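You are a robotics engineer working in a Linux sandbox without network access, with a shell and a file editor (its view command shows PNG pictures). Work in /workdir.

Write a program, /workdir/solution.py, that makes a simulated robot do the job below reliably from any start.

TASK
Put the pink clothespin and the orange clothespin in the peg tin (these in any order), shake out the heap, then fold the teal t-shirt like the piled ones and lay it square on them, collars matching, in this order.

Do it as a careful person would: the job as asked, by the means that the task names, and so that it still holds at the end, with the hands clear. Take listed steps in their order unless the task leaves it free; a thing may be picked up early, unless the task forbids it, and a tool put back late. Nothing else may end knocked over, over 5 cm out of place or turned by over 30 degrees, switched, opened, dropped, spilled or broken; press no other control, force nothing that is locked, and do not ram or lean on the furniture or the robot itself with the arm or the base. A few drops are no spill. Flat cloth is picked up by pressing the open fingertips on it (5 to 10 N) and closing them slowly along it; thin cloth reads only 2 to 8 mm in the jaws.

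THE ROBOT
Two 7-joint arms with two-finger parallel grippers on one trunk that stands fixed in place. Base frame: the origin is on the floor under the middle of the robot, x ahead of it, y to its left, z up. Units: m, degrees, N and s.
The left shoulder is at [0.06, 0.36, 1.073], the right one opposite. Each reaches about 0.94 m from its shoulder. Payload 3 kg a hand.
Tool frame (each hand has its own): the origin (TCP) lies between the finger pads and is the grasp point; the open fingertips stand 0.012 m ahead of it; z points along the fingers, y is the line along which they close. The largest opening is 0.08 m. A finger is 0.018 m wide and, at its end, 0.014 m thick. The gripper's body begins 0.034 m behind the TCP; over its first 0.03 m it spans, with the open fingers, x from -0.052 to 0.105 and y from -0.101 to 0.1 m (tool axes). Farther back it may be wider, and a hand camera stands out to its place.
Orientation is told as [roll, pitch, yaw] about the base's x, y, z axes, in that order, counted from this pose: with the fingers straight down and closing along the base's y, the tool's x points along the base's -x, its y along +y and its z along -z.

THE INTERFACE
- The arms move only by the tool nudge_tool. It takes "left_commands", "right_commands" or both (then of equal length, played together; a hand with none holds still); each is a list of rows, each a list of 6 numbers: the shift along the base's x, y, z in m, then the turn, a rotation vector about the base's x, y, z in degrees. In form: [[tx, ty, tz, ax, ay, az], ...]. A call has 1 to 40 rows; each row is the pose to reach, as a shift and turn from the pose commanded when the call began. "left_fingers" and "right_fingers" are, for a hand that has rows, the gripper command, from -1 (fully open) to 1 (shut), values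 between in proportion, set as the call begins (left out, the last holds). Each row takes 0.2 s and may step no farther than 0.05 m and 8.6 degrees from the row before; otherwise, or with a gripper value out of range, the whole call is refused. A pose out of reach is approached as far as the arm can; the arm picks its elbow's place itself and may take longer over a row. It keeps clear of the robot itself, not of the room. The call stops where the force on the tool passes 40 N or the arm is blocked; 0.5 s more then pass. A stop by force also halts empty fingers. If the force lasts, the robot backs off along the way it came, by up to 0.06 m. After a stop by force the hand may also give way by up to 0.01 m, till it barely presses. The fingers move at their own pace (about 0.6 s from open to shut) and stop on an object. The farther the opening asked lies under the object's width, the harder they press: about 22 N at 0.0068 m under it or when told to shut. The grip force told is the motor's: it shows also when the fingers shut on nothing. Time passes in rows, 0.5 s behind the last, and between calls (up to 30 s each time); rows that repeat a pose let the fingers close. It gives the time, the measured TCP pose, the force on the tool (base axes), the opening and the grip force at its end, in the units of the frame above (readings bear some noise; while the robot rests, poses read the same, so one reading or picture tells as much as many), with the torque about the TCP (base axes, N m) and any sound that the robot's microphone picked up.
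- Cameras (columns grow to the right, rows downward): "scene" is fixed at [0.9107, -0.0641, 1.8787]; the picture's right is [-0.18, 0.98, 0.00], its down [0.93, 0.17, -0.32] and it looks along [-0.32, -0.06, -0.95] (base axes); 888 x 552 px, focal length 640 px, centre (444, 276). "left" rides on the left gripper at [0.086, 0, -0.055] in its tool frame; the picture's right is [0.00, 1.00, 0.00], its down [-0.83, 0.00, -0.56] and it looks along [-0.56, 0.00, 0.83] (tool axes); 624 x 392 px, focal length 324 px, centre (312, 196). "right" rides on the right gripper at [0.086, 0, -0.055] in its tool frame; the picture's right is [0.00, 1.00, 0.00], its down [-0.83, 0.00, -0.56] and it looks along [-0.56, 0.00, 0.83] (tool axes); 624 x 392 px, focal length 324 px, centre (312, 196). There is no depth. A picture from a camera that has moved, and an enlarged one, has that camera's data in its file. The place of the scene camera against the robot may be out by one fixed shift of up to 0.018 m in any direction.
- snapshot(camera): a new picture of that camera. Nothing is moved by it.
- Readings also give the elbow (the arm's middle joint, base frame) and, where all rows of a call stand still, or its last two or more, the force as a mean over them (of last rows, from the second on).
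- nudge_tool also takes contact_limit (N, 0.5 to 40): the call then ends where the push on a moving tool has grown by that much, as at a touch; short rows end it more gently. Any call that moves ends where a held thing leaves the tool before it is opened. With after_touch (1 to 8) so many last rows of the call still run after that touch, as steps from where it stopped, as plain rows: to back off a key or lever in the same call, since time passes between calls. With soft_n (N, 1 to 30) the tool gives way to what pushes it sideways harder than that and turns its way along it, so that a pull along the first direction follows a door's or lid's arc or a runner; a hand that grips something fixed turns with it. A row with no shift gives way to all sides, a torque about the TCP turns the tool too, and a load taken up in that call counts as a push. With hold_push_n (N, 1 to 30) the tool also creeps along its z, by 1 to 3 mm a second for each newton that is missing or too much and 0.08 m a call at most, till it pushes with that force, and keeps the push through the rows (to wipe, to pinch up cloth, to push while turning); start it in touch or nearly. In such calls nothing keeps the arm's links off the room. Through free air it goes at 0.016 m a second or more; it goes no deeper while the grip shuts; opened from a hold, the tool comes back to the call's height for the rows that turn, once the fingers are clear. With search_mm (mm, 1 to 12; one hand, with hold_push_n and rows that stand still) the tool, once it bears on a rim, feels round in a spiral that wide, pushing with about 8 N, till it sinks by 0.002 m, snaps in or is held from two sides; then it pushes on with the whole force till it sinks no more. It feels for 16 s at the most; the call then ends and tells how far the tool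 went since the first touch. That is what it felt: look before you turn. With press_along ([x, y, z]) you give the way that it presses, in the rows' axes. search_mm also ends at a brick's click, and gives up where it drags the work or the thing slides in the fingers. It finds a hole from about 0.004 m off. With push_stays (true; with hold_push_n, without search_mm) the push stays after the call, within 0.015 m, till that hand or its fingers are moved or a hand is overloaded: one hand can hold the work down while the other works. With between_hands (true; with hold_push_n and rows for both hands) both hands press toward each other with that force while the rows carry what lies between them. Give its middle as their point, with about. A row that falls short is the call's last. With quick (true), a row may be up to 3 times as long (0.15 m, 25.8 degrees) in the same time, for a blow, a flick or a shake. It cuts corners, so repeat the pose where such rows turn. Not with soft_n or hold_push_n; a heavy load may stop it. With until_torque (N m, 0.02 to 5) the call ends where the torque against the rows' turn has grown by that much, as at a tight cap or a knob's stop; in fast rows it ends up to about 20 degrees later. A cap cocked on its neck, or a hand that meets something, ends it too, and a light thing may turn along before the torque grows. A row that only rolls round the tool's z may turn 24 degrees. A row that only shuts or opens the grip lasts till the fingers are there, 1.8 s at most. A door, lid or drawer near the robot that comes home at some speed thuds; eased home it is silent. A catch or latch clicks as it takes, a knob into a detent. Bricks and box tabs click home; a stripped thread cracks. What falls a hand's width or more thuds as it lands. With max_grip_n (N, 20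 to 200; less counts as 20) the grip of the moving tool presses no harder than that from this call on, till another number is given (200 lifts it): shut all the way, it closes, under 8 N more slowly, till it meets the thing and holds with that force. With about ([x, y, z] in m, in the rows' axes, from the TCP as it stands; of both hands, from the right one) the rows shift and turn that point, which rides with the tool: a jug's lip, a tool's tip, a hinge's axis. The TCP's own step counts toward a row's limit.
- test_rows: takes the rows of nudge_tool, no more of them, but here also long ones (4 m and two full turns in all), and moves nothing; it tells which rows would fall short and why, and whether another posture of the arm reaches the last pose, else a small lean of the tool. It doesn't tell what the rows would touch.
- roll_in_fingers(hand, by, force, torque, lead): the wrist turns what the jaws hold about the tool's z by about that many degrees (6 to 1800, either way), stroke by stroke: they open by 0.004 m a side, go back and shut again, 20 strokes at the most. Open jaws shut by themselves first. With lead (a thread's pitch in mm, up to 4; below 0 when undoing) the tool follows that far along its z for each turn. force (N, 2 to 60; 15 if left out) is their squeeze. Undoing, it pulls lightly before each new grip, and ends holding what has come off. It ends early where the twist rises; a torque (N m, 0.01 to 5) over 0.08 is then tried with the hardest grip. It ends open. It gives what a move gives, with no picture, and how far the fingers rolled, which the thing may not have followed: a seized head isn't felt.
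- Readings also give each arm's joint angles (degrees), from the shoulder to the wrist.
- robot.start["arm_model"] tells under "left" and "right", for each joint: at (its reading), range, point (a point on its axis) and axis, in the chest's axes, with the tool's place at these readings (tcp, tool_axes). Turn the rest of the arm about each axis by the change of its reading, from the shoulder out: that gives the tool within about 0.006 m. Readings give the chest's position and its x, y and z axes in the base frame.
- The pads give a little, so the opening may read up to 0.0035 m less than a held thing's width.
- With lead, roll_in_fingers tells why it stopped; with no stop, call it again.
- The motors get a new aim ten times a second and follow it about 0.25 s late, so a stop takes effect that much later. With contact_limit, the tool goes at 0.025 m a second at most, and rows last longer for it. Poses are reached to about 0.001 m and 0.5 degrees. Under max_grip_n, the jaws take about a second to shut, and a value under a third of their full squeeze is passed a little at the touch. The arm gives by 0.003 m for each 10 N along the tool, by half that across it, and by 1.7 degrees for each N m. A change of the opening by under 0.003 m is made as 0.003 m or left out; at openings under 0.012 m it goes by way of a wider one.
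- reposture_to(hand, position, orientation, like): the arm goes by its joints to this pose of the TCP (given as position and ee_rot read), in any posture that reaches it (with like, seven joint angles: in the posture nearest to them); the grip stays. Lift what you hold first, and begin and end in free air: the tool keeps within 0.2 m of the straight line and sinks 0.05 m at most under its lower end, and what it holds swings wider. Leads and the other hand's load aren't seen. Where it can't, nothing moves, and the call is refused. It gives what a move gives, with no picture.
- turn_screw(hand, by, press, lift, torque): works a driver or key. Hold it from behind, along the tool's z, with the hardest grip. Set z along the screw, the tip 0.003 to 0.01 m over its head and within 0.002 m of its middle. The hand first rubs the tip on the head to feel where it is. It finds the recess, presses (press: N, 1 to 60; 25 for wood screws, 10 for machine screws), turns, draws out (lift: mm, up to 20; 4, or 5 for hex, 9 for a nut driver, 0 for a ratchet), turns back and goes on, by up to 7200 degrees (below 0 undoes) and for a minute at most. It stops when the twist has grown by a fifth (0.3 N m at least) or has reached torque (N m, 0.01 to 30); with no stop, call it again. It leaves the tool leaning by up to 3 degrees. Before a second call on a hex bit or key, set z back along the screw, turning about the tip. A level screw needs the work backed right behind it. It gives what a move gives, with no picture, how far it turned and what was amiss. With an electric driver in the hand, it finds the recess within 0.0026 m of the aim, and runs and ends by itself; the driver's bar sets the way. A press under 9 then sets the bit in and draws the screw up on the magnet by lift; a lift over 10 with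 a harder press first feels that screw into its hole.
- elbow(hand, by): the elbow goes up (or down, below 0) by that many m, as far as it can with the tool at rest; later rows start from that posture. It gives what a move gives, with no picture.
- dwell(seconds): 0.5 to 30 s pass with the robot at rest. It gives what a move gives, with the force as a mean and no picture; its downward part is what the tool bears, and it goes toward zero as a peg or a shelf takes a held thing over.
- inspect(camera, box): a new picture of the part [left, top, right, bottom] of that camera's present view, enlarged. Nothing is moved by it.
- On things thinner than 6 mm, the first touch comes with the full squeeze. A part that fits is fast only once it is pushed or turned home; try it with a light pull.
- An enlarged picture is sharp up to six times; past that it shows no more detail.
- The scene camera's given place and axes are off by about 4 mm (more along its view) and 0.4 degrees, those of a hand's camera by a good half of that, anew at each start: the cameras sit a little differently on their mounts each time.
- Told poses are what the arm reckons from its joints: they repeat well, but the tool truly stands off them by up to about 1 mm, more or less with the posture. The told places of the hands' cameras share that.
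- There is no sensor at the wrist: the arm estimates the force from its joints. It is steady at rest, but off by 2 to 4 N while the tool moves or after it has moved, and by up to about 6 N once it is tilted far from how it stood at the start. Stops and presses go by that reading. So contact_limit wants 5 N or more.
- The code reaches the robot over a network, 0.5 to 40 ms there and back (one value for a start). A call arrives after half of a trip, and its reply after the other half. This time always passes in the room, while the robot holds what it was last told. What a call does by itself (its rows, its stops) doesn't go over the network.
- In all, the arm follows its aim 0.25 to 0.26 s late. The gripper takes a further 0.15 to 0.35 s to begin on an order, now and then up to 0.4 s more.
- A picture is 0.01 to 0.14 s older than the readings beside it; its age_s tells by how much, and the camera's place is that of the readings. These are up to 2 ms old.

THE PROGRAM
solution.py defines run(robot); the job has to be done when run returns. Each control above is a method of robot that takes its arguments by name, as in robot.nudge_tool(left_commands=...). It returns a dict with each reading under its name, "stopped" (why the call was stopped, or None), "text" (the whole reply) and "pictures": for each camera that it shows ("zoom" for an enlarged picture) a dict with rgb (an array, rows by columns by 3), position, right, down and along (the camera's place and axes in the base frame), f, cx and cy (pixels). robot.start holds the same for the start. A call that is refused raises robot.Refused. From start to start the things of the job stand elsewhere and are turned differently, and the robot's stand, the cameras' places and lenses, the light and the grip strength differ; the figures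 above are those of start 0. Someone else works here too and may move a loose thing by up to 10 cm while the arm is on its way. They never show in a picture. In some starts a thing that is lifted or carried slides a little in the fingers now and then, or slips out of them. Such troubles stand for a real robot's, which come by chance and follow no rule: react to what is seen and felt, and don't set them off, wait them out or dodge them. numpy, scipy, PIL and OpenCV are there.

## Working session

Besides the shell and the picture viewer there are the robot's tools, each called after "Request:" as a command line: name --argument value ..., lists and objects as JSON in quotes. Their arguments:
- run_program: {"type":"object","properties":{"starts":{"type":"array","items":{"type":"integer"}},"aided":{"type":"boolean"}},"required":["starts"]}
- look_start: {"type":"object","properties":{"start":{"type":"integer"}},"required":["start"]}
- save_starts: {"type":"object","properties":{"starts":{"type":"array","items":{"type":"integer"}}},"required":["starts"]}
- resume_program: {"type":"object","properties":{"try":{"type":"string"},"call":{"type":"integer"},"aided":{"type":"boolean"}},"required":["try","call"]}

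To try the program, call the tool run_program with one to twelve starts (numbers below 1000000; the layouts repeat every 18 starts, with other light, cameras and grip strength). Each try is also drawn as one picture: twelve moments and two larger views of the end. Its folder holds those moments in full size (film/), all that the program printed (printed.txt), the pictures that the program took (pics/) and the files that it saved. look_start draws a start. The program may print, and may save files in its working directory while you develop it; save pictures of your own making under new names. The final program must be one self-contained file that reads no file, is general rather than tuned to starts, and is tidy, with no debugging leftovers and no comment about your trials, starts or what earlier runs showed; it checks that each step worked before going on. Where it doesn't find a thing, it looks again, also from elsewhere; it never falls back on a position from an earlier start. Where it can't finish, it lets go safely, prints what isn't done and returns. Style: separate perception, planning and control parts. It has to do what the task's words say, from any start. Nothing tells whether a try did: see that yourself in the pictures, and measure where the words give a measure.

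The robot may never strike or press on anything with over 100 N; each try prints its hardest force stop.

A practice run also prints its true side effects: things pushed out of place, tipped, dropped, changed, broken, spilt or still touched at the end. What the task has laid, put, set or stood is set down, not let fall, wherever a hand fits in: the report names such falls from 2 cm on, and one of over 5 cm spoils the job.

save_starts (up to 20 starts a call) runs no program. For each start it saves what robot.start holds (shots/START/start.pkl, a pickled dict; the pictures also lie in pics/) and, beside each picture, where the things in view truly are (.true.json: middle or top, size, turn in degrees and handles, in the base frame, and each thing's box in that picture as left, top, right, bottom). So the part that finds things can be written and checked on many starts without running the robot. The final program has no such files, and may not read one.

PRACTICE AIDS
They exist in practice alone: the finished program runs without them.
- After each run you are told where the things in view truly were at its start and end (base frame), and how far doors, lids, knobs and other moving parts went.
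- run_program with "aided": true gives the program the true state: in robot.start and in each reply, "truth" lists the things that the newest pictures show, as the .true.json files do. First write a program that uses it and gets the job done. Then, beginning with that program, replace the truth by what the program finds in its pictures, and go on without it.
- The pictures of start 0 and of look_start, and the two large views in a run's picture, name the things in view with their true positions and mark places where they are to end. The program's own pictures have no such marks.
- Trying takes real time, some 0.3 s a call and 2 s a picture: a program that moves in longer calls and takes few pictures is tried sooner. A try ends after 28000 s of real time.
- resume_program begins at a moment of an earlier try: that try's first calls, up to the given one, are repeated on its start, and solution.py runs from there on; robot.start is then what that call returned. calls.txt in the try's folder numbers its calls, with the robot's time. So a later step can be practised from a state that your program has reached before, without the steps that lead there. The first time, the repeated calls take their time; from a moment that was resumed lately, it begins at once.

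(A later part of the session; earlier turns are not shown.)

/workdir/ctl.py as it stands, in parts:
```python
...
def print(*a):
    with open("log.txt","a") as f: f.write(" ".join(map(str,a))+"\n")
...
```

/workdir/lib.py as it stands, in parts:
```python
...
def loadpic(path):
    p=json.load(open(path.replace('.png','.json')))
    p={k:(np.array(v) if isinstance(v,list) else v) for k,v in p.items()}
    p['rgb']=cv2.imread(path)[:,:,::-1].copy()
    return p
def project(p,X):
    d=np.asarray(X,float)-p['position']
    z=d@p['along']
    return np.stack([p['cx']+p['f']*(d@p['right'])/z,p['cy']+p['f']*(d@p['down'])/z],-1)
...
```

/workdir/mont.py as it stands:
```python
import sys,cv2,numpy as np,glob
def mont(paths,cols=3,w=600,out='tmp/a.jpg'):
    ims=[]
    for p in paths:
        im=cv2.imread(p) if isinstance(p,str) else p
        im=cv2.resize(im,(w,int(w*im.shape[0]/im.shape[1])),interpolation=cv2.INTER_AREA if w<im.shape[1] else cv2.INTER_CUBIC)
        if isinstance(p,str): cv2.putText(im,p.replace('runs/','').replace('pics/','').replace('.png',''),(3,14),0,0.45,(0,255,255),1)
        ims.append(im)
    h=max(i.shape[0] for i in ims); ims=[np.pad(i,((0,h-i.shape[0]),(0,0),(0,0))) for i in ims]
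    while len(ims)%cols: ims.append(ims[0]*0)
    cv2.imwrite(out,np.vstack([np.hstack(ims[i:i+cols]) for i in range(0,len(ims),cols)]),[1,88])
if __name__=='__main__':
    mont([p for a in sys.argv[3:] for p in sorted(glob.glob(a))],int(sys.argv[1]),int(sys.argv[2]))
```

Request:
run_program --starts '[0,1,2,3,4,5,7,8,9,13,14,17]' --aided true

```text
start 0: the program ran to its end; ended at 112 s after 83 calls; force stops 0; side effects: peg b on the floor; picture: runs/017_start0/film.png
truly, at the start (base frame, m): pink clothespin middle [0.677, -0.593, 0.758], turned -98.0 degrees; peg tin inside top [0.658, 0.321, 0.754], turned -101.0 degrees; orange clothespin middle [0.78, -0.57, 0.758], turned -90.0 degrees; teal t-shirt middle [0.724, 0.005, 0.791], its own corners (two of the hem, then the upper outer ends) [[0.629, -0.008, 0.759], [0.732, 0.027, 0.751], [0.638, -0.102, 0.758], [0.649, 0.069, 0.751]], the middle of its top edge [0.83, -0.029, 0.754], 12% lying open; folded beige t-shirt middle [0.765, -0.399, 0.779], turned -87.0 degrees
truly, at the end (base frame, m): pink clothespin middle [0.662, 0.342, 0.762], turned -101.0 degrees; peg tin inside top [0.658, 0.321, 0.754], turned -101.0 degrees; orange clothespin middle [0.327, -1.059, 0.008], turned 176.0 degrees; teal t-shirt middle [0.724, 0.005, 0.791], its own corners (two of the hem, then the upper outer ends) [[0.629, -0.008, 0.759], [0.732, 0.027, 0.751], [0.638, -0.102, 0.758], [0.649, 0.069, 0.751]], the middle of its top edge [0.83, -0.029, 0.754], 12% lying open; folded beige t-shirt middle [0.765, -0.401, 0.779], turned -88.0 degrees; folded grey t-shirt middle [0.769, -0.396, 0.759], turned -88.0 degrees
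Place(centre=array([ 0.679, -0.452]), angle=-40.0)

start 1: the program ran to its end; ended at 115 s after 83 calls; force stops 0; side effects: none; picture: runs/017_start1/film.png
truly, at the start (base frame, m): pink clothespin middle [0.633, -0.588, 0.758], turned -103.0 degrees; peg tin inside top [0.631, 0.297, 0.754], turned -87.0 degrees; orange clothespin middle [0.757, -0.592, 0.758], turned -94.0 degrees; teal t-shirt middle [0.724, 0.005, 0.791], its own corners (two of the hem, then the upper outer ends) [[0.629, -0.008, 0.759], [0.732, 0.027, 0.751], [0.638, -0.102, 0.758], [0.649, 0.069, 0.751]], the middle of its top edge [0.83, -0.029, 0.754], 12% lying open; peg tin middle [0.631, 0.297, 0.767], turned -87.0 degrees; folded beige t-shirt middle [0.765, -0.399, 0.779], turned -87.0 degrees
truly, at the end (base frame, m): pink clothespin middle [0.63, 0.318, 0.762], turned -87.0 degrees; peg tin inside top [0.631, 0.297, 0.754], turned -87.0 degrees; orange clothespin middle [0.633, 0.276, 0.762], turned -88.0 degrees; teal t-shirt middle [0.724, 0.005, 0.791], its own corners (two of the hem, then the upper outer ends) [[0.629, -0.008, 0.759], [0.732, 0.027, 0.751], [0.638, -0.102, 0.758], [0.649, 0.069, 0.751]], the middle of its top edge [0.83, -0.029, 0.754], 12% lying open; folded beige t-shirt middle [0.763, -0.4, 0.779], turned -88.0 degrees; folded grey t-shirt middle [0.767, -0.392, 0.759], turned -87.0 degrees
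Place(centre=array([ 0.682, -0.451]), angle=-41.0)

start 2: the program ran to its end; ended at 112 s after 83 calls; force stops 0; side effects: none; picture: runs/017_start2/film.png
truly, at the start (base frame, m): pink clothespin middle [0.65, -0.58, 0.758], turned -80.0 degrees; peg tin inside top [0.659, 0.321, 0.754], turned -98.0 degrees; orange clothespin middle [0.763, -0.578, 0.758], turned -90.0 degrees; teal t-shirt middle [0.736, -0.025, 0.791], its own corners (two of the hem, then the upper outer ends) [[0.831, -0.012, 0.759], [0.728, -0.047, 0.751], [0.822, 0.082, 0.758], [0.811, -0.089, 0.751]], the middle of its top edge [0.63, 0.009, 0.754], 12% lying open; peg tin middle [0.659, 0.321, 0.767], turned -98.0 degrees
truly, at the end (base frame, m): pink clothespin middle [0.662, 0.342, 0.762], turned -99.0 degrees; peg tin inside top [0.659, 0.321, 0.754], turned -98.0 degrees; orange clothespin middle [0.656, 0.3, 0.762], turned -99.0 degrees; teal t-shirt middle [0.736, -0.025, 0.791], its own corners (two of the hem, then the upper outer ends) [[0.831, -0.012, 0.759], [0.728, -0.047, 0.751], [0.822, 0.082, 0.758], [0.811, -0.089, 0.751]], the middle of its top edge [0.63, 0.009, 0.754], 12% lying open; folded beige t-shirt middle [0.769, -0.397, 0.779], turned -88.0 degrees; folded grey t-shirt middle [0.774, -0.401, 0.759], turned -91.0 degrees
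Place(centre=array([ 0.761, -0.398]), angle=-2.0)

start 3: the program ran to its end; ended at 114 s after 83 calls; force stops 0; side effects: none; picture: runs/017_start3/film.png
truly, at the start (base frame, m): pink clothespin middle [0.632, -0.586, 0.758], turned -86.0 degrees; peg tin inside top [0.659, 0.318, 0.754], turned -68.0 degrees; orange clothespin middle [0.747, -0.575, 0.758], turned -91.0 degrees; teal t-shirt middle [0.724, 0.005, 0.791], its own corners (two of the hem, then the upper outer ends) [[0.629, -0.008, 0.759], [0.732, 0.027, 0.751], [0.638, -0.102, 0.758], [0.649, 0.069, 0.751]], the middle of its top edge [0.83, -0.029, 0.754], 12% lying open; folded beige t-shirt middle [0.765, -0.399, 0.779], turned -87.0 degrees; folded grey t-shirt middle [0.77, -0.405, 0.759], turned -90.0 degrees; peg tin middle [0.659, 0.318, 0.767], turned -68.0 degrees
truly, at the end (base frame, m): pink clothespin middle [0.65, 0.338, 0.762], turned -68.0 degrees; peg tin inside top [0.659, 0.318, 0.754], turned -68.0 degrees; orange clothespin middle [0.667, 0.298, 0.762], turned -68.0 degrees; teal t-shirt middle [0.724, 0.005, 0.791], its own corners (two of the hem, then the upper outer ends) [[0.629, -0.008, 0.759], [0.732, 0.027, 0.751], [0.638, -0.102, 0.758], [0.649, 0.069, 0.751]], the middle of its top edge [0.83, -0.029, 0.754], 12% lying open; folded beige t-shirt middle [0.767, -0.397, 0.779], turned -87.0 degrees; folded grey t-shirt middle [0.772, -0.396, 0.759], turned -88.0 degrees
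Place(centre=array([ 0.673, -0.449]), angle=-44.0)

start 4: the program ran to its end; ended at 118 s after 83 calls; force stops 0; side effects: none; picture: runs/017_start4/film.png
truly, at the start (base frame, m): pink clothespin middle [0.643, -0.592, 0.758], turned -82.0 degrees; peg tin inside top [0.682, 0.314, 0.754], turned -106.0 degrees; orange clothespin middle [0.74, -0.591, 0.758], turned -93.0 degrees; teal t-shirt middle [0.736, -0.025, 0.791], its own corners (two of the hem, then the upper outer ends) [[0.831, -0.012, 0.759], [0.728, -0.047, 0.751], [0.822, 0.082, 0.758], [0.811, -0.089, 0.751]], the middle of its top edge [0.63, 0.009, 0.754], 12% lying open; folded beige t-shirt middle [0.76, -0.366, 0.779], turned -88.0 degrees; folded grey t-shirt middle [0.766, -0.373, 0.759], turned -91.0 degrees
truly, at the end (base frame, m): pink clothespin middle [0.689, 0.334, 0.762], turned -106.0 degrees; peg tin inside top [0.682, 0.314, 0.754], turned -106.0 degrees; orange clothespin middle [0.677, 0.292, 0.762], turned -106.0 degrees; teal t-shirt middle [0.736, -0.025, 0.791], its own corners (two of the hem, then the upper outer ends) [[0.831, -0.012, 0.759], [0.728, -0.047, 0.751], [0.822, 0.082, 0.758], [0.811, -0.089, 0.751]], the middle of its top edge [0.63, 0.009, 0.754], 12% lying open; folded beige t-shirt middle [0.762, -0.363, 0.779], turned -87.0 degrees; folded grey t-shirt middle [0.77, -0.36, 0.759], turned -87.0 degrees
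Place(centre=array([ 0.671, -0.45 ]), angle=-45.0)

start 5: the program ran to its end; ended at 114 s after 83 calls; force stops 0; side effects: none; picture: runs/017_start5/film.png
truly, at the start (base frame, m): pink clothespin middle [0.664, -0.587, 0.758], turned -85.0 degrees; peg tin inside top [0.679, 0.298, 0.754], turned -84.0 degrees; orange clothespin middle [0.772, -0.595, 0.758], turned -84.0 degrees; teal t-shirt middle [0.736, -0.025, 0.791], its own corners (two of the hem, then the upper outer ends) [[0.831, -0.012, 0.759], [0.728, -0.047, 0.751], [0.822, 0.082, 0.758], [0.811, -0.089, 0.751]], the middle of its top edge [0.63, 0.009, 0.754], 12% lying open; folded beige t-shirt middle [0.765, -0.399, 0.779], turned -87.0 degrees; folded grey t-shirt middle [0.77, -0.405, 0.759], turned -90.0 degrees; peg tin middle [0.679, 0.298, 0.767], turned -84.0 degrees
truly, at the end (base frame, m): pink clothespin middle [0.677, 0.318, 0.762], turned -84.0 degrees; peg tin inside top [0.679, 0.298, 0.754], turned -84.0 degrees; orange clothespin middle [0.682, 0.276, 0.762], turned -84.0 degrees; teal t-shirt middle [0.736, -0.025, 0.791], its own corners (two of the hem, then the upper outer ends) [[0.831, -0.012, 0.759], [0.728, -0.047, 0.751], [0.822, 0.082, 0.758], [0.811, -0.089, 0.751]], the middle of its top edge [0.63, 0.009, 0.754], 12% lying open; folded beige t-shirt middle [0.765, -0.399, 0.779], turned -88.0 degrees; folded grey t-shirt middle [0.77, -0.404, 0.759], turned -91.0 degrees
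Place(centre=array([ 0.761, -0.398]), angle=-1.0)

start 7: the program ran to its end; ended at 112 s after 83 calls; force stops 1, the hardest at 40 N; side effects: peg b on the floor; picture: runs/017_start7/film.png
truly, at the start (base frame, m): pink clothespin middle [0.642, -0.59, 0.758], turned -80.0 degrees; peg tin inside top [0.639, 0.294, 0.754], turned -74.0 degrees; orange clothespin middle [0.75, -0.579, 0.758], turned -81.0 degrees; teal t-shirt middle [0.724, 0.005, 0.791], its own corners (two of the hem, then the upper outer ends) [[0.629, -0.008, 0.759], [0.732, 0.027, 0.751], [0.638, -0.102, 0.758], [0.649, 0.069, 0.751]], the middle of its top edge [0.83, -0.029, 0.754], 12% lying open; folded beige t-shirt middle [0.762, -0.393, 0.779], turned -88.0 degrees; folded grey t-shirt middle [0.769, -0.4, 0.759], turned -91.0 degrees
truly, at the end (base frame, m): pink clothespin middle [0.633, 0.315, 0.762], turned -74.0 degrees; peg tin inside top [0.639, 0.294, 0.754], turned -74.0 degrees; orange clothespin middle [0.849, -1.118, 0.008], turned -58.0 degrees; teal t-shirt middle [0.724, 0.005, 0.791], its own corners (two of the hem, then the upper outer ends) [[0.629, -0.008, 0.759], [0.732, 0.027, 0.751], [0.638, -0.102, 0.758], [0.649, 0.069, 0.751]], the middle of its top edge [0.83, -0.029, 0.754], 12% lying open; folded beige t-shirt middle [0.74, -0.427, 0.779], turned -106.0 degrees; folded grey t-shirt middle [0.745, -0.426, 0.759], turned -106.0 degrees
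Place(centre=array([ 0.673, -0.449]), angle=-44.0)

start 8: the program ran to its end; ended at 115 s after 83 calls; force stops 0; side effects: none; picture: runs/017_start8/film.png
truly, at the start (base frame, m): pink clothespin middle [0.657, -0.573, 0.758], turned -93.0 degrees; peg tin inside top [0.678, 0.317, 0.754], turned -120.0 degrees; orange clothespin middle [0.774, -0.589, 0.758], turned -88.0 degrees; teal t-shirt middle [0.736, -0.025, 0.791], its own corners (two of the hem, then the upper outer ends) [[0.831, -0.012, 0.759], [0.728, -0.047, 0.751], [0.822, 0.082, 0.758], [0.811, -0.089, 0.751]], the middle of its top edge [0.63, 0.009, 0.754], 12% lying open; peg tin middle [0.678, 0.317, 0.767], turned -120.0 degrees
truly, at the end (base frame, m): pink clothespin middle [0.686, 0.337, 0.762], turned -120.0 degrees; peg tin inside top [0.678, 0.317, 0.754], turned -120.0 degrees; orange clothespin middle [0.668, 0.299, 0.762], turned -120.0 degrees; teal t-shirt middle [0.736, -0.025, 0.791], its own corners (two of the hem, then the upper outer ends) [[0.831, -0.012, 0.759], [0.728, -0.047, 0.751], [0.822, 0.082, 0.758], [0.811, -0.089, 0.751]], the middle of its top edge [0.63, 0.009, 0.754], 12% lying open; folded beige t-shirt middle [0.759, -0.399, 0.779], turned -90.0 degrees; folded grey t-shirt middle [0.763, -0.398, 0.759], turned -90.0 degrees
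Place(centre=array([ 0.752, -0.403]), angle=-5.0)

start 9: the program ran to its end; ended at 112 s after 83 calls; force stops 0; side effects: none; picture: runs/017_start9/film.png
truly, at the start (base frame, m): pink clothespin middle [0.673, -0.58, 0.758], turned -90.0 degrees; peg tin inside top [0.645, 0.303, 0.754], turned -101.0 degrees; orange clothespin middle [0.775, -0.579, 0.758], turned -86.0 degrees; teal t-shirt middle [0.724, 0.005, 0.791], its own corners (two of the hem, then the upper outer ends) [[0.629, -0.008, 0.759], [0.732, 0.027, 0.751], [0.638, -0.102, 0.758], [0.649, 0.069, 0.751]], the middle of its top edge [0.83, -0.029, 0.754], 12% lying open; folded beige t-shirt middle [0.753, -0.388, 0.779], turned -87.0 degrees; folded grey t-shirt middle [0.758, -0.393, 0.759], turned -90.0 degrees
truly, at the end (base frame, m): pink clothespin middle [0.648, 0.324, 0.762], turned -101.0 degrees; peg tin inside top [0.646, 0.302, 0.754], turned -101.0 degrees; orange clothespin middle [0.642, 0.283, 0.762], turned -100.0 degrees; teal t-shirt middle [0.724, 0.005, 0.791], its own corners (two of the hem, then the upper outer ends) [[0.629, -0.008, 0.759], [0.732, 0.027, 0.751], [0.638, -0.102, 0.758], [0.649, 0.069, 0.751]], the middle of its top edge [0.83, -0.029, 0.754], 12% lying open; folded beige t-shirt middle [0.755, -0.388, 0.779], turned -86.0 degrees; folded grey t-shirt middle [0.762, -0.382, 0.759], turned -87.0 degrees
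Place(centre=array([ 0.67 , -0.449]), angle=-44.0)

start 13: the program ran to its end; ended at 116 s after 83 calls; force stops 0; side effects: none; picture: runs/017_start13/film.png
truly, at the start (base frame, m): pink clothespin middle [0.658, -0.577, 0.758], turned -90.0 degrees; peg tin inside top [0.657, 0.295, 0.754], turned -120.0 degrees; orange clothespin middle [0.763, -0.59, 0.758], turned -82.0 degrees; teal t-shirt middle [0.736, -0.025, 0.791], its own corners (two of the hem, then the upper outer ends) [[0.831, -0.012, 0.759], [0.728, -0.047, 0.751], [0.822, 0.082, 0.758], [0.811, -0.089, 0.751]], the middle of its top edge [0.63, 0.009, 0.754], 12% lying open; folded beige t-shirt middle [0.765, -0.399, 0.779], turned -87.0 degrees; folded grey t-shirt middle [0.77, -0.405, 0.759], turned -90.0 degrees
truly, at the end (base frame, m): pink clothespin middle [0.667, 0.313, 0.762], turned -120.0 degrees; peg tin inside top [0.657, 0.295, 0.754], turned -120.0 degrees; orange clothespin middle [0.646, 0.278, 0.762], turned -120.0 degrees; teal t-shirt middle [0.736, -0.025, 0.791], its own corners (two of the hem, then the upper outer ends) [[0.831, -0.012, 0.759], [0.728, -0.047, 0.751], [0.822, 0.082, 0.758], [0.811, -0.089, 0.751]], the middle of its top edge [0.63, 0.009, 0.754], 12% lying open; folded beige t-shirt middle [0.765, -0.399, 0.779], turned -88.0 degrees; folded grey t-shirt middle [0.771, -0.396, 0.759], turned -88.0 degrees
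Place(centre=array([ 0.671, -0.451]), angle=-44.0)

start 14: the program ran to its end; ended at 115 s after 83 calls; force stops 0; side effects: none; picture: runs/017_start14/film.png
truly, at the start (base frame, m): pink clothespin middle [0.648, -0.595, 0.758], turned -94.0 degrees; peg tin inside top [0.673, 0.291, 0.754], turned -62.0 degrees; orange clothespin middle [0.76, -0.597, 0.758], turned -90.0 degrees; teal t-shirt middle [0.736, -0.025, 0.791], its own corners (two of the hem, then the upper outer ends) [[0.831, -0.012, 0.759], [0.728, -0.047, 0.751], [0.822, 0.082, 0.758], [0.811, -0.089, 0.751]], the middle of its top edge [0.63, 0.009, 0.754], 12% lying open; folded beige t-shirt middle [0.765, -0.399, 0.779], turned -87.0 degrees
truly, at the end (base frame, m): pink clothespin middle [0.662, 0.309, 0.762], turned -62.0 degrees; peg tin inside top [0.673, 0.291, 0.754], turned -62.0 degrees; orange clothespin middle [0.703, -0.594, 0.758], turned -88.0 degrees; teal t-shirt middle [0.736, -0.025, 0.791], its own corners (two of the hem, then the upper outer ends) [[0.831, -0.012, 0.759], [0.728, -0.047, 0.751], [0.822, 0.082, 0.758], [0.811, -0.089, 0.751]], the middle of its top edge [0.63, 0.009, 0.754], 12% lying open; folded beige t-shirt middle [0.766, -0.403, 0.779], turned -89.0 degrees; folded grey t-shirt middle [0.768, -0.404, 0.759], turned -91.0 degrees
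Place(centre=array([ 0.755, -0.41 ]), angle=-6.0)

start 17: the program ran to its end; ended at 96 s after 69 calls; force stops 1, the hardest at 40 N; side effects: peg a is still touched; picture: runs/017_start17/film.png
truly, at the start (base frame, m): pink clothespin middle [0.649, -0.581, 0.758], turned -94.0 degrees; peg tin inside top [0.642, 0.323, 0.754], turned -105.0 degrees; orange clothespin middle [0.771, -0.591, 0.758], turned -98.0 degrees; teal t-shirt middle [0.736, -0.025, 0.791], its own corners (two of the hem, then the upper outer ends) [[0.831, -0.012, 0.759], [0.728, -0.047, 0.751], [0.822, 0.082, 0.758], [0.811, -0.089, 0.751]], the middle of its top edge [0.63, 0.009, 0.754], 12% lying open; peg tin middle [0.642, 0.323, 0.767], turned -105.0 degrees
truly, at the end (base frame, m): pink clothespin middle [0.682, -0.579, 0.758], turned -97.0 degrees; peg tin inside top [0.642, 0.323, 0.754], turned -105.0 degrees; orange clothespin middle [0.636, 0.302, 0.762], turned -105.0 degrees; teal t-shirt middle [0.736, -0.025, 0.791], its own corners (two of the hem, then the upper outer ends) [[0.831, -0.012, 0.759], [0.728, -0.047, 0.751], [0.822, 0.082, 0.758], [0.811, -0.089, 0.751]], the middle of its top edge [0.63, 0.009, 0.754], 12% lying open; folded grey t-shirt middle [0.77, -0.405, 0.759], turned -90.0 degrees; folded beige t-shirt middle [0.765, -0.399, 0.779], turned -87.0 degrees
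^
  File "solution.py", line 126, in travel
    raise Trouble(f"a move was stopped ({stopped})")
<run_path>.Trouble: a move was stopped (stopped in row 15 (right hand): the force on the tool passed its limit at 40 N (the readings are from after the stop); the commanded pose is now the measured one)
```

```bash
cd /workdir && cat > lg.py <<'E'
import sys,re,json
names=[a[1:] for a in sys.argv[1:] if a.startswith('+')]
for d in [a for a in sys.argv[1:] if not a.startswith('+')]:
    L=open(d+'/log.txt').read().split('\n'); print('==',d); out=[]; last={}; rt=0
    for i,l in enumerate(L):
        m=re.match(r'#(\d+) \[(.*?)s rt(\d+)\] (\S+).*? stop=(.*)',l)
        if m:
            g=[re.search(r'gap (\S+)',L[i+k]).group(1) for k in (1,2)]; rt=m.group(3)
            st='' if m.group(5)=='None' else ' !!'+m.group(5)[:90]
            key=(round(float(g[0])*1000),round(float(g[1])*1000))
            if key!=last.get('g') or st: out.append(f"{m.group(1)} {m.group(2)}s {m.group(4)} {key[0]}/{key[1]}{st}")
            last['g']=key
        elif ' PIC ' in l:
            for t in json.loads(l[l.index('['):]):
                if any(n in t['name'] for n in names):
                    v=(t.get('centre') or t.get('top'),t.get('yaw'))
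                    if v!=last.get(t['name']): out.append(f"<{l.split()[0]} {t['name'][:6]} {v}>")
                    last[t['name']]=v
        elif l and not l.startswith('    '): out.append('\n  '+l+'\n')
    print('; '.join(out),'rt',rt)
E
python3 lg.py runs/017_start{0,7,14,17} +clothespin; ls runs/017_start1/pics | grep png | tr '\n' ' '
```

```text
== runs/017_start0
1 1.2s run:195 80/80; <#2 pink c ([0.677, -0.593, 0.758], -98.0)>; <#2 orange ([0.78, -0.57, 0.758], -90.0)>; 8 4.6s pick:204 80/32; 13 10.2s pick:208 80/14; <#16 pink c ([0.601, 0.16, 0.784], -88.0)>; 18 19.0s run:216 80/32; <#20 pink c ([0.601, 0.16, 0.758], -89.0)>; 23 28.4s pick:204 32/32; 28 33.9s pick:208 14/32; <#31 pink c ([0.662, 0.342, 0.943], -101.0)>; 34 41.7s run:225 26/32; <#36 pink c ([0.662, 0.342, 0.762], -101.0)>; 41 50.5s pick:207 26/32 !!stopped in row 1 (right hand): the force on the tool changed by as much as was asked; the ; 42 51.8s pick:208 26/0; 47 60.9s run:216 26/32; 52 70.9s pick:204 32/32; 57 74.4s pick:208 0/32; 63 82.8s run:225 26/32; 69 90.0s shift_pile:175 4/50; 71 92.2s shift_pile:178 3/50; 72 95.1s shift_pile:189 3/51; 73 97.2s shift_pile:191 4/50; <#75 orange ([0.327, -1.059, 0.008], 176.0)>; 79 105.4s shift_pile:178 3/50; 80 108.5s shift_pile:189 2/50; 81 109.8s shift_pile:191 4/50 rt 177
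== runs/017_start7
1 1.2s run:195 80/80; <#2 pink c ([0.642, -0.59, 0.758], -80.0)>; <#2 orange ([0.75, -0.579, 0.758], -81.0)>; 8 4.3s pick:204 80/32; 13 10.3s pick:208 80/14; <#16 pink c ([0.596, 0.161, 0.782], -90.0)>; 18 19.4s run:216 80/32; <#20 pink c ([0.596, 0.161, 0.758], -91.0)>; 23 28.4s pick:204 32/32; 28 34.6s pick:208 14/32; <#31 pink c ([0.633, 0.315, 0.943], -74.0)>; 34 42.3s run:225 26/32; <#36 pink c ([0.633, 0.315, 0.762], -74.0)>; 42 52.0s pick:208 26/0; <#45 orange ([0.824, -0.567, 0.758], -81.0)>; 47 61.0s run:216 26/32; 52 71.3s pick:204 32/32; 57 75.7s pick:208 0/32; 63 84.5s run:225 26/32; 69 92.0s shift_pile:175 4/50; 71 93.8s shift_pile:181 4/50 !!stopped in row 1 (left hand): the force on the tool changed by as much as was asked; the c; 72 96.9s shift_pile:189 3/50; 73 98.2s shift_pile:191 4/50; <#75 orange ([0.849, -1.118, 0.008], -58.0)>; 79 106.3s shift_pile:181 4/50 !!stopped in row 1 (right hand): the force on the tool changed by as much as was asked; the ; 80 108.2s shift_pile:189 4/50 !!stopped in row 7 (right hand): the force on the tool passed its limit at 40 N (the reading rt 180
== runs/017_start14
1 1.3s run:195 80/80; <#2 pink c ([0.648, -0.595, 0.758], -94.0)>; <#2 orange ([0.76, -0.597, 0.758], -90.0)>; 8 4.1s pick:204 80/32; 13 10.4s pick:208 80/14; <#16 pink c ([0.602, 0.159, 0.782], -88.0)>; 17 18.4s run:215 80/14 !!stopped in row 1 (right hand): the force on the tool changed by as much as was asked; the ; 18 19.7s run:216 80/32; <#20 pink c ([0.602, 0.159, 0.758], -88.0)>; 23 28.4s pick:204 32/32; 28 34.7s pick:208 14/32; <#31 pink c ([0.664, 0.31, 0.943], -62.0)>; 34 42.5s run:225 26/32; <#36 pink c ([0.662, 0.309, 0.762], -62.0)>; 42 52.8s pick:208 26/0; <#45 orange ([0.703, -0.592, 0.758], -91.0)>; 47 61.9s run:216 26/32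; 52 72.6s pick:204 32/32; 57 77.2s pick:208 0/32; 63 86.0s run:225 26/32; 69 94.0s shift_pile:175 4/50; 71 96.0s shift_pile:181 4/50 !!stopped in row 1 (right hand): the force on the tool changed by as much as was asked; the ; 79 108.0s shift_pile:181 4/50 !!stopped in row 1 (right hand): the force on the tool changed by as much as was asked; the ; <#83 orange ([0.703, -0.594, 0.758], -88.0)> rt 187
== runs/017_start17
1 1.2s run:195 80/80; <#2 pink c ([0.649, -0.581, 0.758], -94.0)>; <#2 orange ([0.771, -0.591, 0.758], -98.0)>; 8 4.2s pick:204 80/32; 12 8.3s pick:207 80/32 !!stopped in row 1 (right hand): the force on the tool changed by as much as was asked; the ; 13 10.7s pick:208 80/0; <#16 pink c ([0.68, -0.579, 0.758], -97.0)>; 18 19.4s run:216 80/32; 23 30.5s pick:204 32/32; 28 34.8s pick:208 0/32; 34 43.9s run:225 26/32; 42 54.4s pick:208 26/14; <#45 orange ([0.6, 0.16, 0.783], -90.0)>; 47 63.7s run:216 26/32; <#49 orange ([0.601, 0.161, 0.758], -90.0)>; 52 73.2s pick:204 32/32; 57 79.5s pick:208 14/32; <#60 orange ([0.636, 0.303, 0.943], -105.0)>; 62 86.3s run:224 14/32 !!stopped in row 1 (left hand): the force on the tool changed by as much as was asked; the c; 63 87.6s run:225 26/32; <#65 orange ([0.636, 0.302, 0.762], -105.0)>; 69 95.6s shift_pile:175 4/50 !!stopped in row 15 (right hand): the force on the tool passed its limit at 40 N (the readin; 
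  Traceback (most recent call last):
; 
    File "solution.py", line 262, in run
; 
    File "solution.py", line 229, in run
; 
    File "solution.py", line 175, in shift_pile
; 
    File "solution.py", line 126, in travel
; 
  <run_path>.Trouble: a move was stopped (stopped in row 15 (right hand): the force on the tool passed its limit at 40 N (the readings are from after the stop); the commanded pose is now the measured one)
 rt 145
000_left.png 000_right.png 000_scene.png 002_scene.png 003_left.png 004_right.png 006_right.png 007_left.png 009_right.png 018_right.png 023_right.png 025_left.png 027_left.png 036_left.png 042_left.png 045_right.png 054_right.png 059_right.png 061_left.png 063_left.png 072_left.png 078_left.png 081_right.png 082_left.png 091_right.png 092_left.png 101_right.png 
```

```bash
cd /workdir && python3 mont.py 4 500 'runs/017_start[19]/pics/00[3467]_*.png' 'runs/017_start9/pics/009_right.png' 'runs/017_start9/pics/018_right.png' 'runs/017_start9/pics/025_left.png' 'runs/017_start9/pics/036_left.png' 'runs/017_start9/pics/078_left.png' 'runs/017_start9/pics/081_right.png'  'runs/017_start9/pics/091_right.png' 'runs/017_start9/pics/092_left.png'
```

```text
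(no output)
```

View /workdir/tmp/a.jpg

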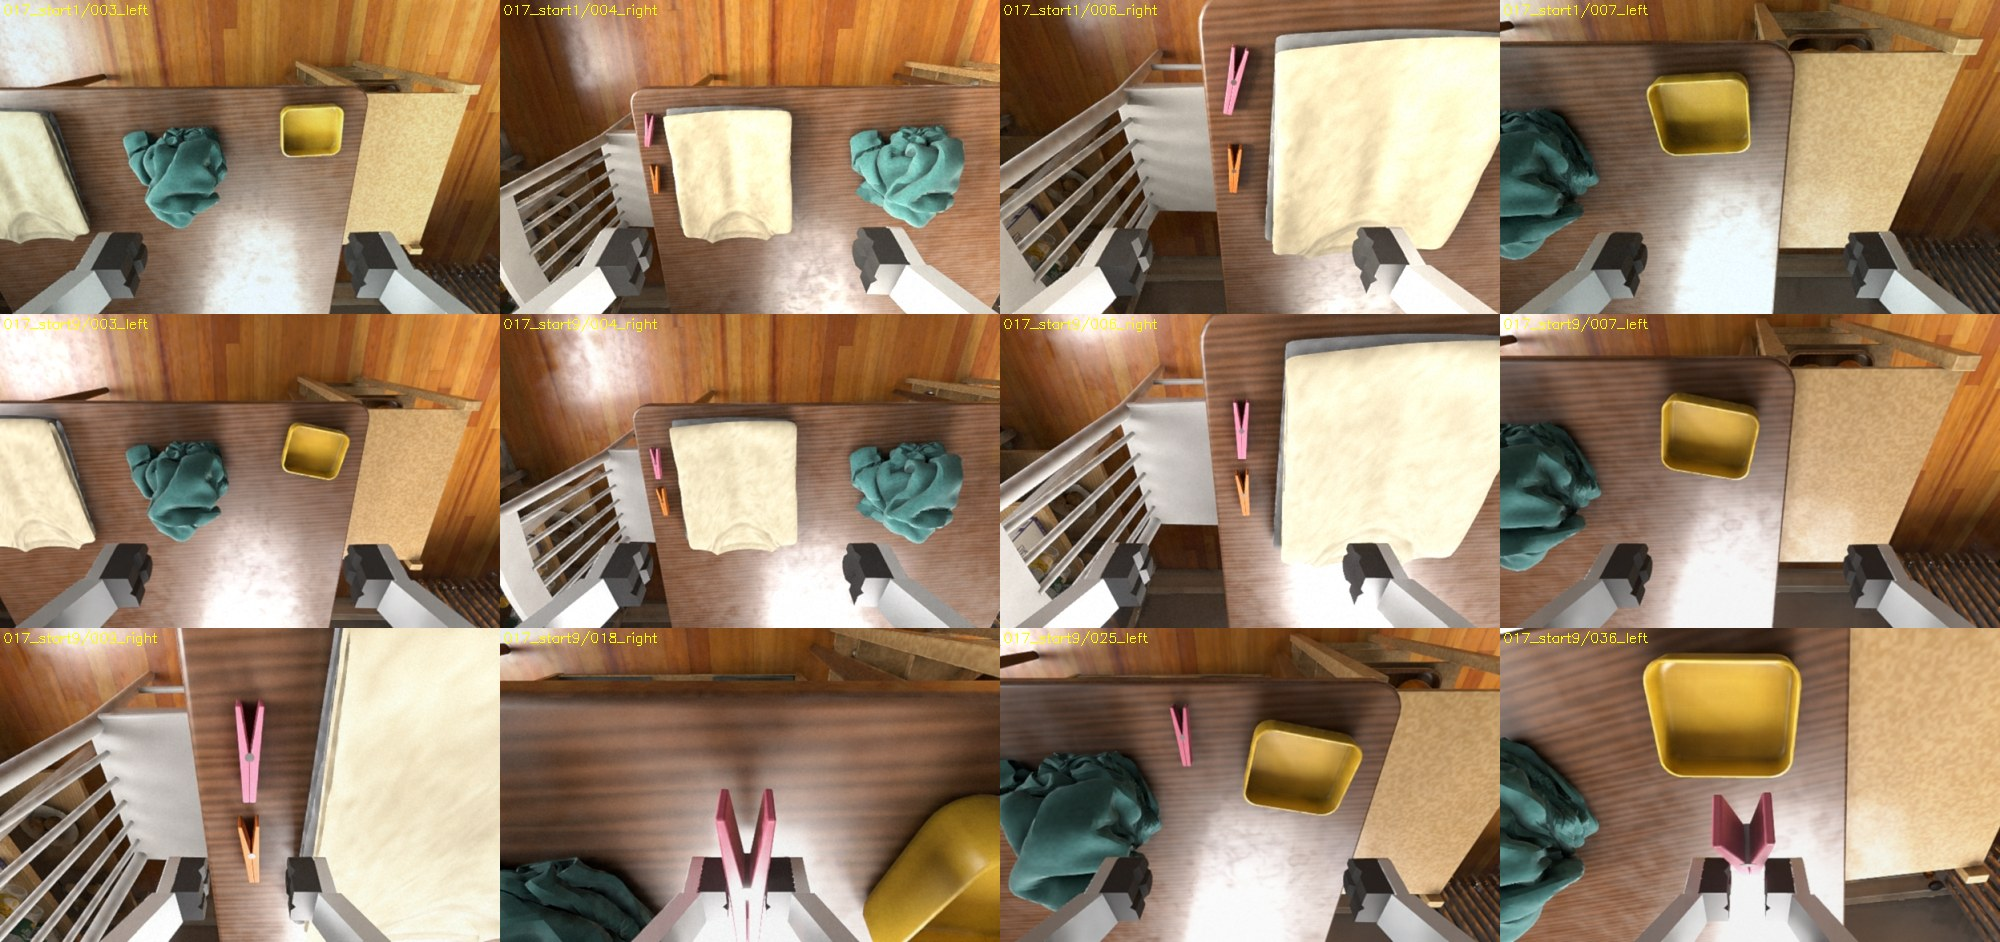

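```bash
cd /workdir && cat > data.py <<'E'
import glob,json,re
from lib import *
def pics(run):
    """pictures of a run with the logged truth"""
    fs=[f for f in sorted(glob.glob(run+'/pics/*.png')) if not f.split('/')[-1].startswith('000')]
    L=[l for l in open(run+'/log.txt') if ' PIC ' in l]
    for f,l in zip(fs,L):
        assert l.split()[2] in f,(f,l)
        yield f,l.split()[3],{t['name']:t for t in json.loads(l[l.index('['):])}
E
python3 - <<'E'
from data import *
def samp(p,pts):
    uv=project(p,np.array(pts)).astype(int); ok=(uv[:,0]>=0)&(uv[:,0]<p['rgb'].shape[1])&(uv[:,1]>=0)&(uv[:,1]<p['rgb'].shape[0])
    return np.median(p['rgb'][uv[ok,1],uv[ok,0]],0) if ok.sum()>3 else np.zeros(3)
def fmt(c): 
    r,g,b=c+4; return '%3d,%3d,%3d %5.2f %5.2f'%(*c,np.log(r/g),np.log(b/g))
rng=np.random.default_rng(0)
for run in sorted(glob.glob('runs/017_*')):
    D=list(pics(run)); out=[]
    f,_,T=D[3]; p=loadpic(f)
    for n in ('pink clothespin','orange clothespin'):
        t=T[n]; a=np.radians(t['yaw']+90); out.append(fmt(samp(p,[[t['centre'][0]+s*np.cos(a)-w*np.sin(a),t['centre'][1]+s*np.sin(a)+w*np.cos(a),0.766] for s in np.linspace(0.008,0.03,8) for w in (-0.003,0.003)])))
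    out.append(fmt(samp(p,np.c_[rng.uniform(0.56,0.85,99),rng.uniform(-0.615,-0.56,99),np.full(99,0.75)])))
    f,_,T=D[2]; p=loadpic(f)
    out.append(fmt(samp(p,np.c_[rng.uniform(0.62,0.88,99),rng.uniform(-0.48,-0.3,99),np.full(99,0.789)])))
    f,_,T=D[4]; p=loadpic(f); t=T['peg tin inside']['top']
    out.append(fmt(samp(p,np.c_[rng.uniform(-.04,.04,99)+t[0],rng.uniform(-.04,.04,99)+t[1],np.full(99,0.77)])))
    out.append(fmt(samp(p,np.c_[rng.uniform(0.56,0.8,99),rng.uniform(0.12,0.22,99),np.full(99,0.75)])))
    print(run[9:].ljust(8),' | '.join(out))
E
```

```text
start0   255,155,166  0.48  0.06 | 202,111, 49  0.58 -0.78 | 132, 87, 60  0.40 -0.35 | 212,185,138  0.13 -0.29 | 147,102, 32  0.35 -1.08 | 122, 86, 62  0.34 -0.31
start1   255,166,187  0.42  0.12 | 253,153, 73  0.49 -0.71 | 132, 91, 66  0.36 -0.31 | 254,244,201  0.04 -0.19 | 169,139, 45  0.19 -1.07 | 113, 90, 70  0.22 -0.24
start13  255,198,223  0.25  0.12 | 249,187,113  0.28 -0.49 | 157,117, 89  0.29 -0.26 | 246,253,220 -0.03 -0.14 | 202,161, 68  0.22 -0.83 | 126, 94, 70  0.28 -0.28
start14  228,145,170  0.44  0.16 | 225,144, 76  0.44 -0.61 | 117, 85, 66  0.31 -0.24 | 214,202,168  0.06 -0.18 | 122, 92, 26  0.27 -1.16 | 102, 74, 56  0.31 -0.26
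start17  234,128,164  0.59  0.24 | 234,141, 77  0.50 -0.58 | 114, 82, 66  0.32 -0.21 | 216,207,183  0.04 -0.12 | 161,126, 53  0.24 -0.82 | 113, 88, 77  0.24 -0.13
start2   238,151,185  0.45  0.20 | 239,169,108  0.34 -0.43 | 117, 92, 75  0.23 -0.19 | 186,187,163 -0.01 -0.13 | 132,106, 39  0.21 -0.94 |  95, 75, 61  0.23 -0.20
start3   210,105,117  0.67  0.10 | 189,102, 49  0.60 -0.68 |  94, 64, 45  0.37 -0.33 | 213,184,139  0.14 -0.27 | 186,147, 49  0.23 -1.05 | 138,103, 79  0.28 -0.25
start4   234,132,153  0.56  0.14 | 238,147, 72  0.47 -0.68 | 115, 81, 61  0.34 -0.27 | 211,195,157  0.08 -0.21 | 163,132, 61  0.21 -0.74 | 107, 82, 63  0.26 -0.25
start5   218,132,164  0.49  0.21 | 219,146, 88  0.40 -0.49 | 104, 80, 65  0.25 -0.20 | 187,185,162  0.01 -0.13 | 145,120, 48  0.18 -0.87 | 116, 92, 74  0.22 -0.21
start7   255,176,207  0.36  0.16 | 248,169, 94  0.38 -0.56 | 141,103, 81  0.30 -0.23 | 254,250,225  0.02 -0.10 | 152,116, 34  0.26 -1.15 | 108, 84, 65  0.24 -0.24
start8   230,126,150  0.59  0.17 | 231,139, 72  0.50 -0.63 | 112, 79, 62  0.33 -0.23 | 212,200,166  0.06 -0.18 | 177,142, 66  0.21 -0.74 | 117, 86, 65  0.30 -0.27
start9   255,170,198  0.40  0.15 | 255,184,121  0.32 -0.41 | 140, 98, 76  0.34 -0.24 | 249,237,204  0.05 -0.15 | 162,124, 48  0.26 -0.90 | 123, 91, 74  0.29 -0.20
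```

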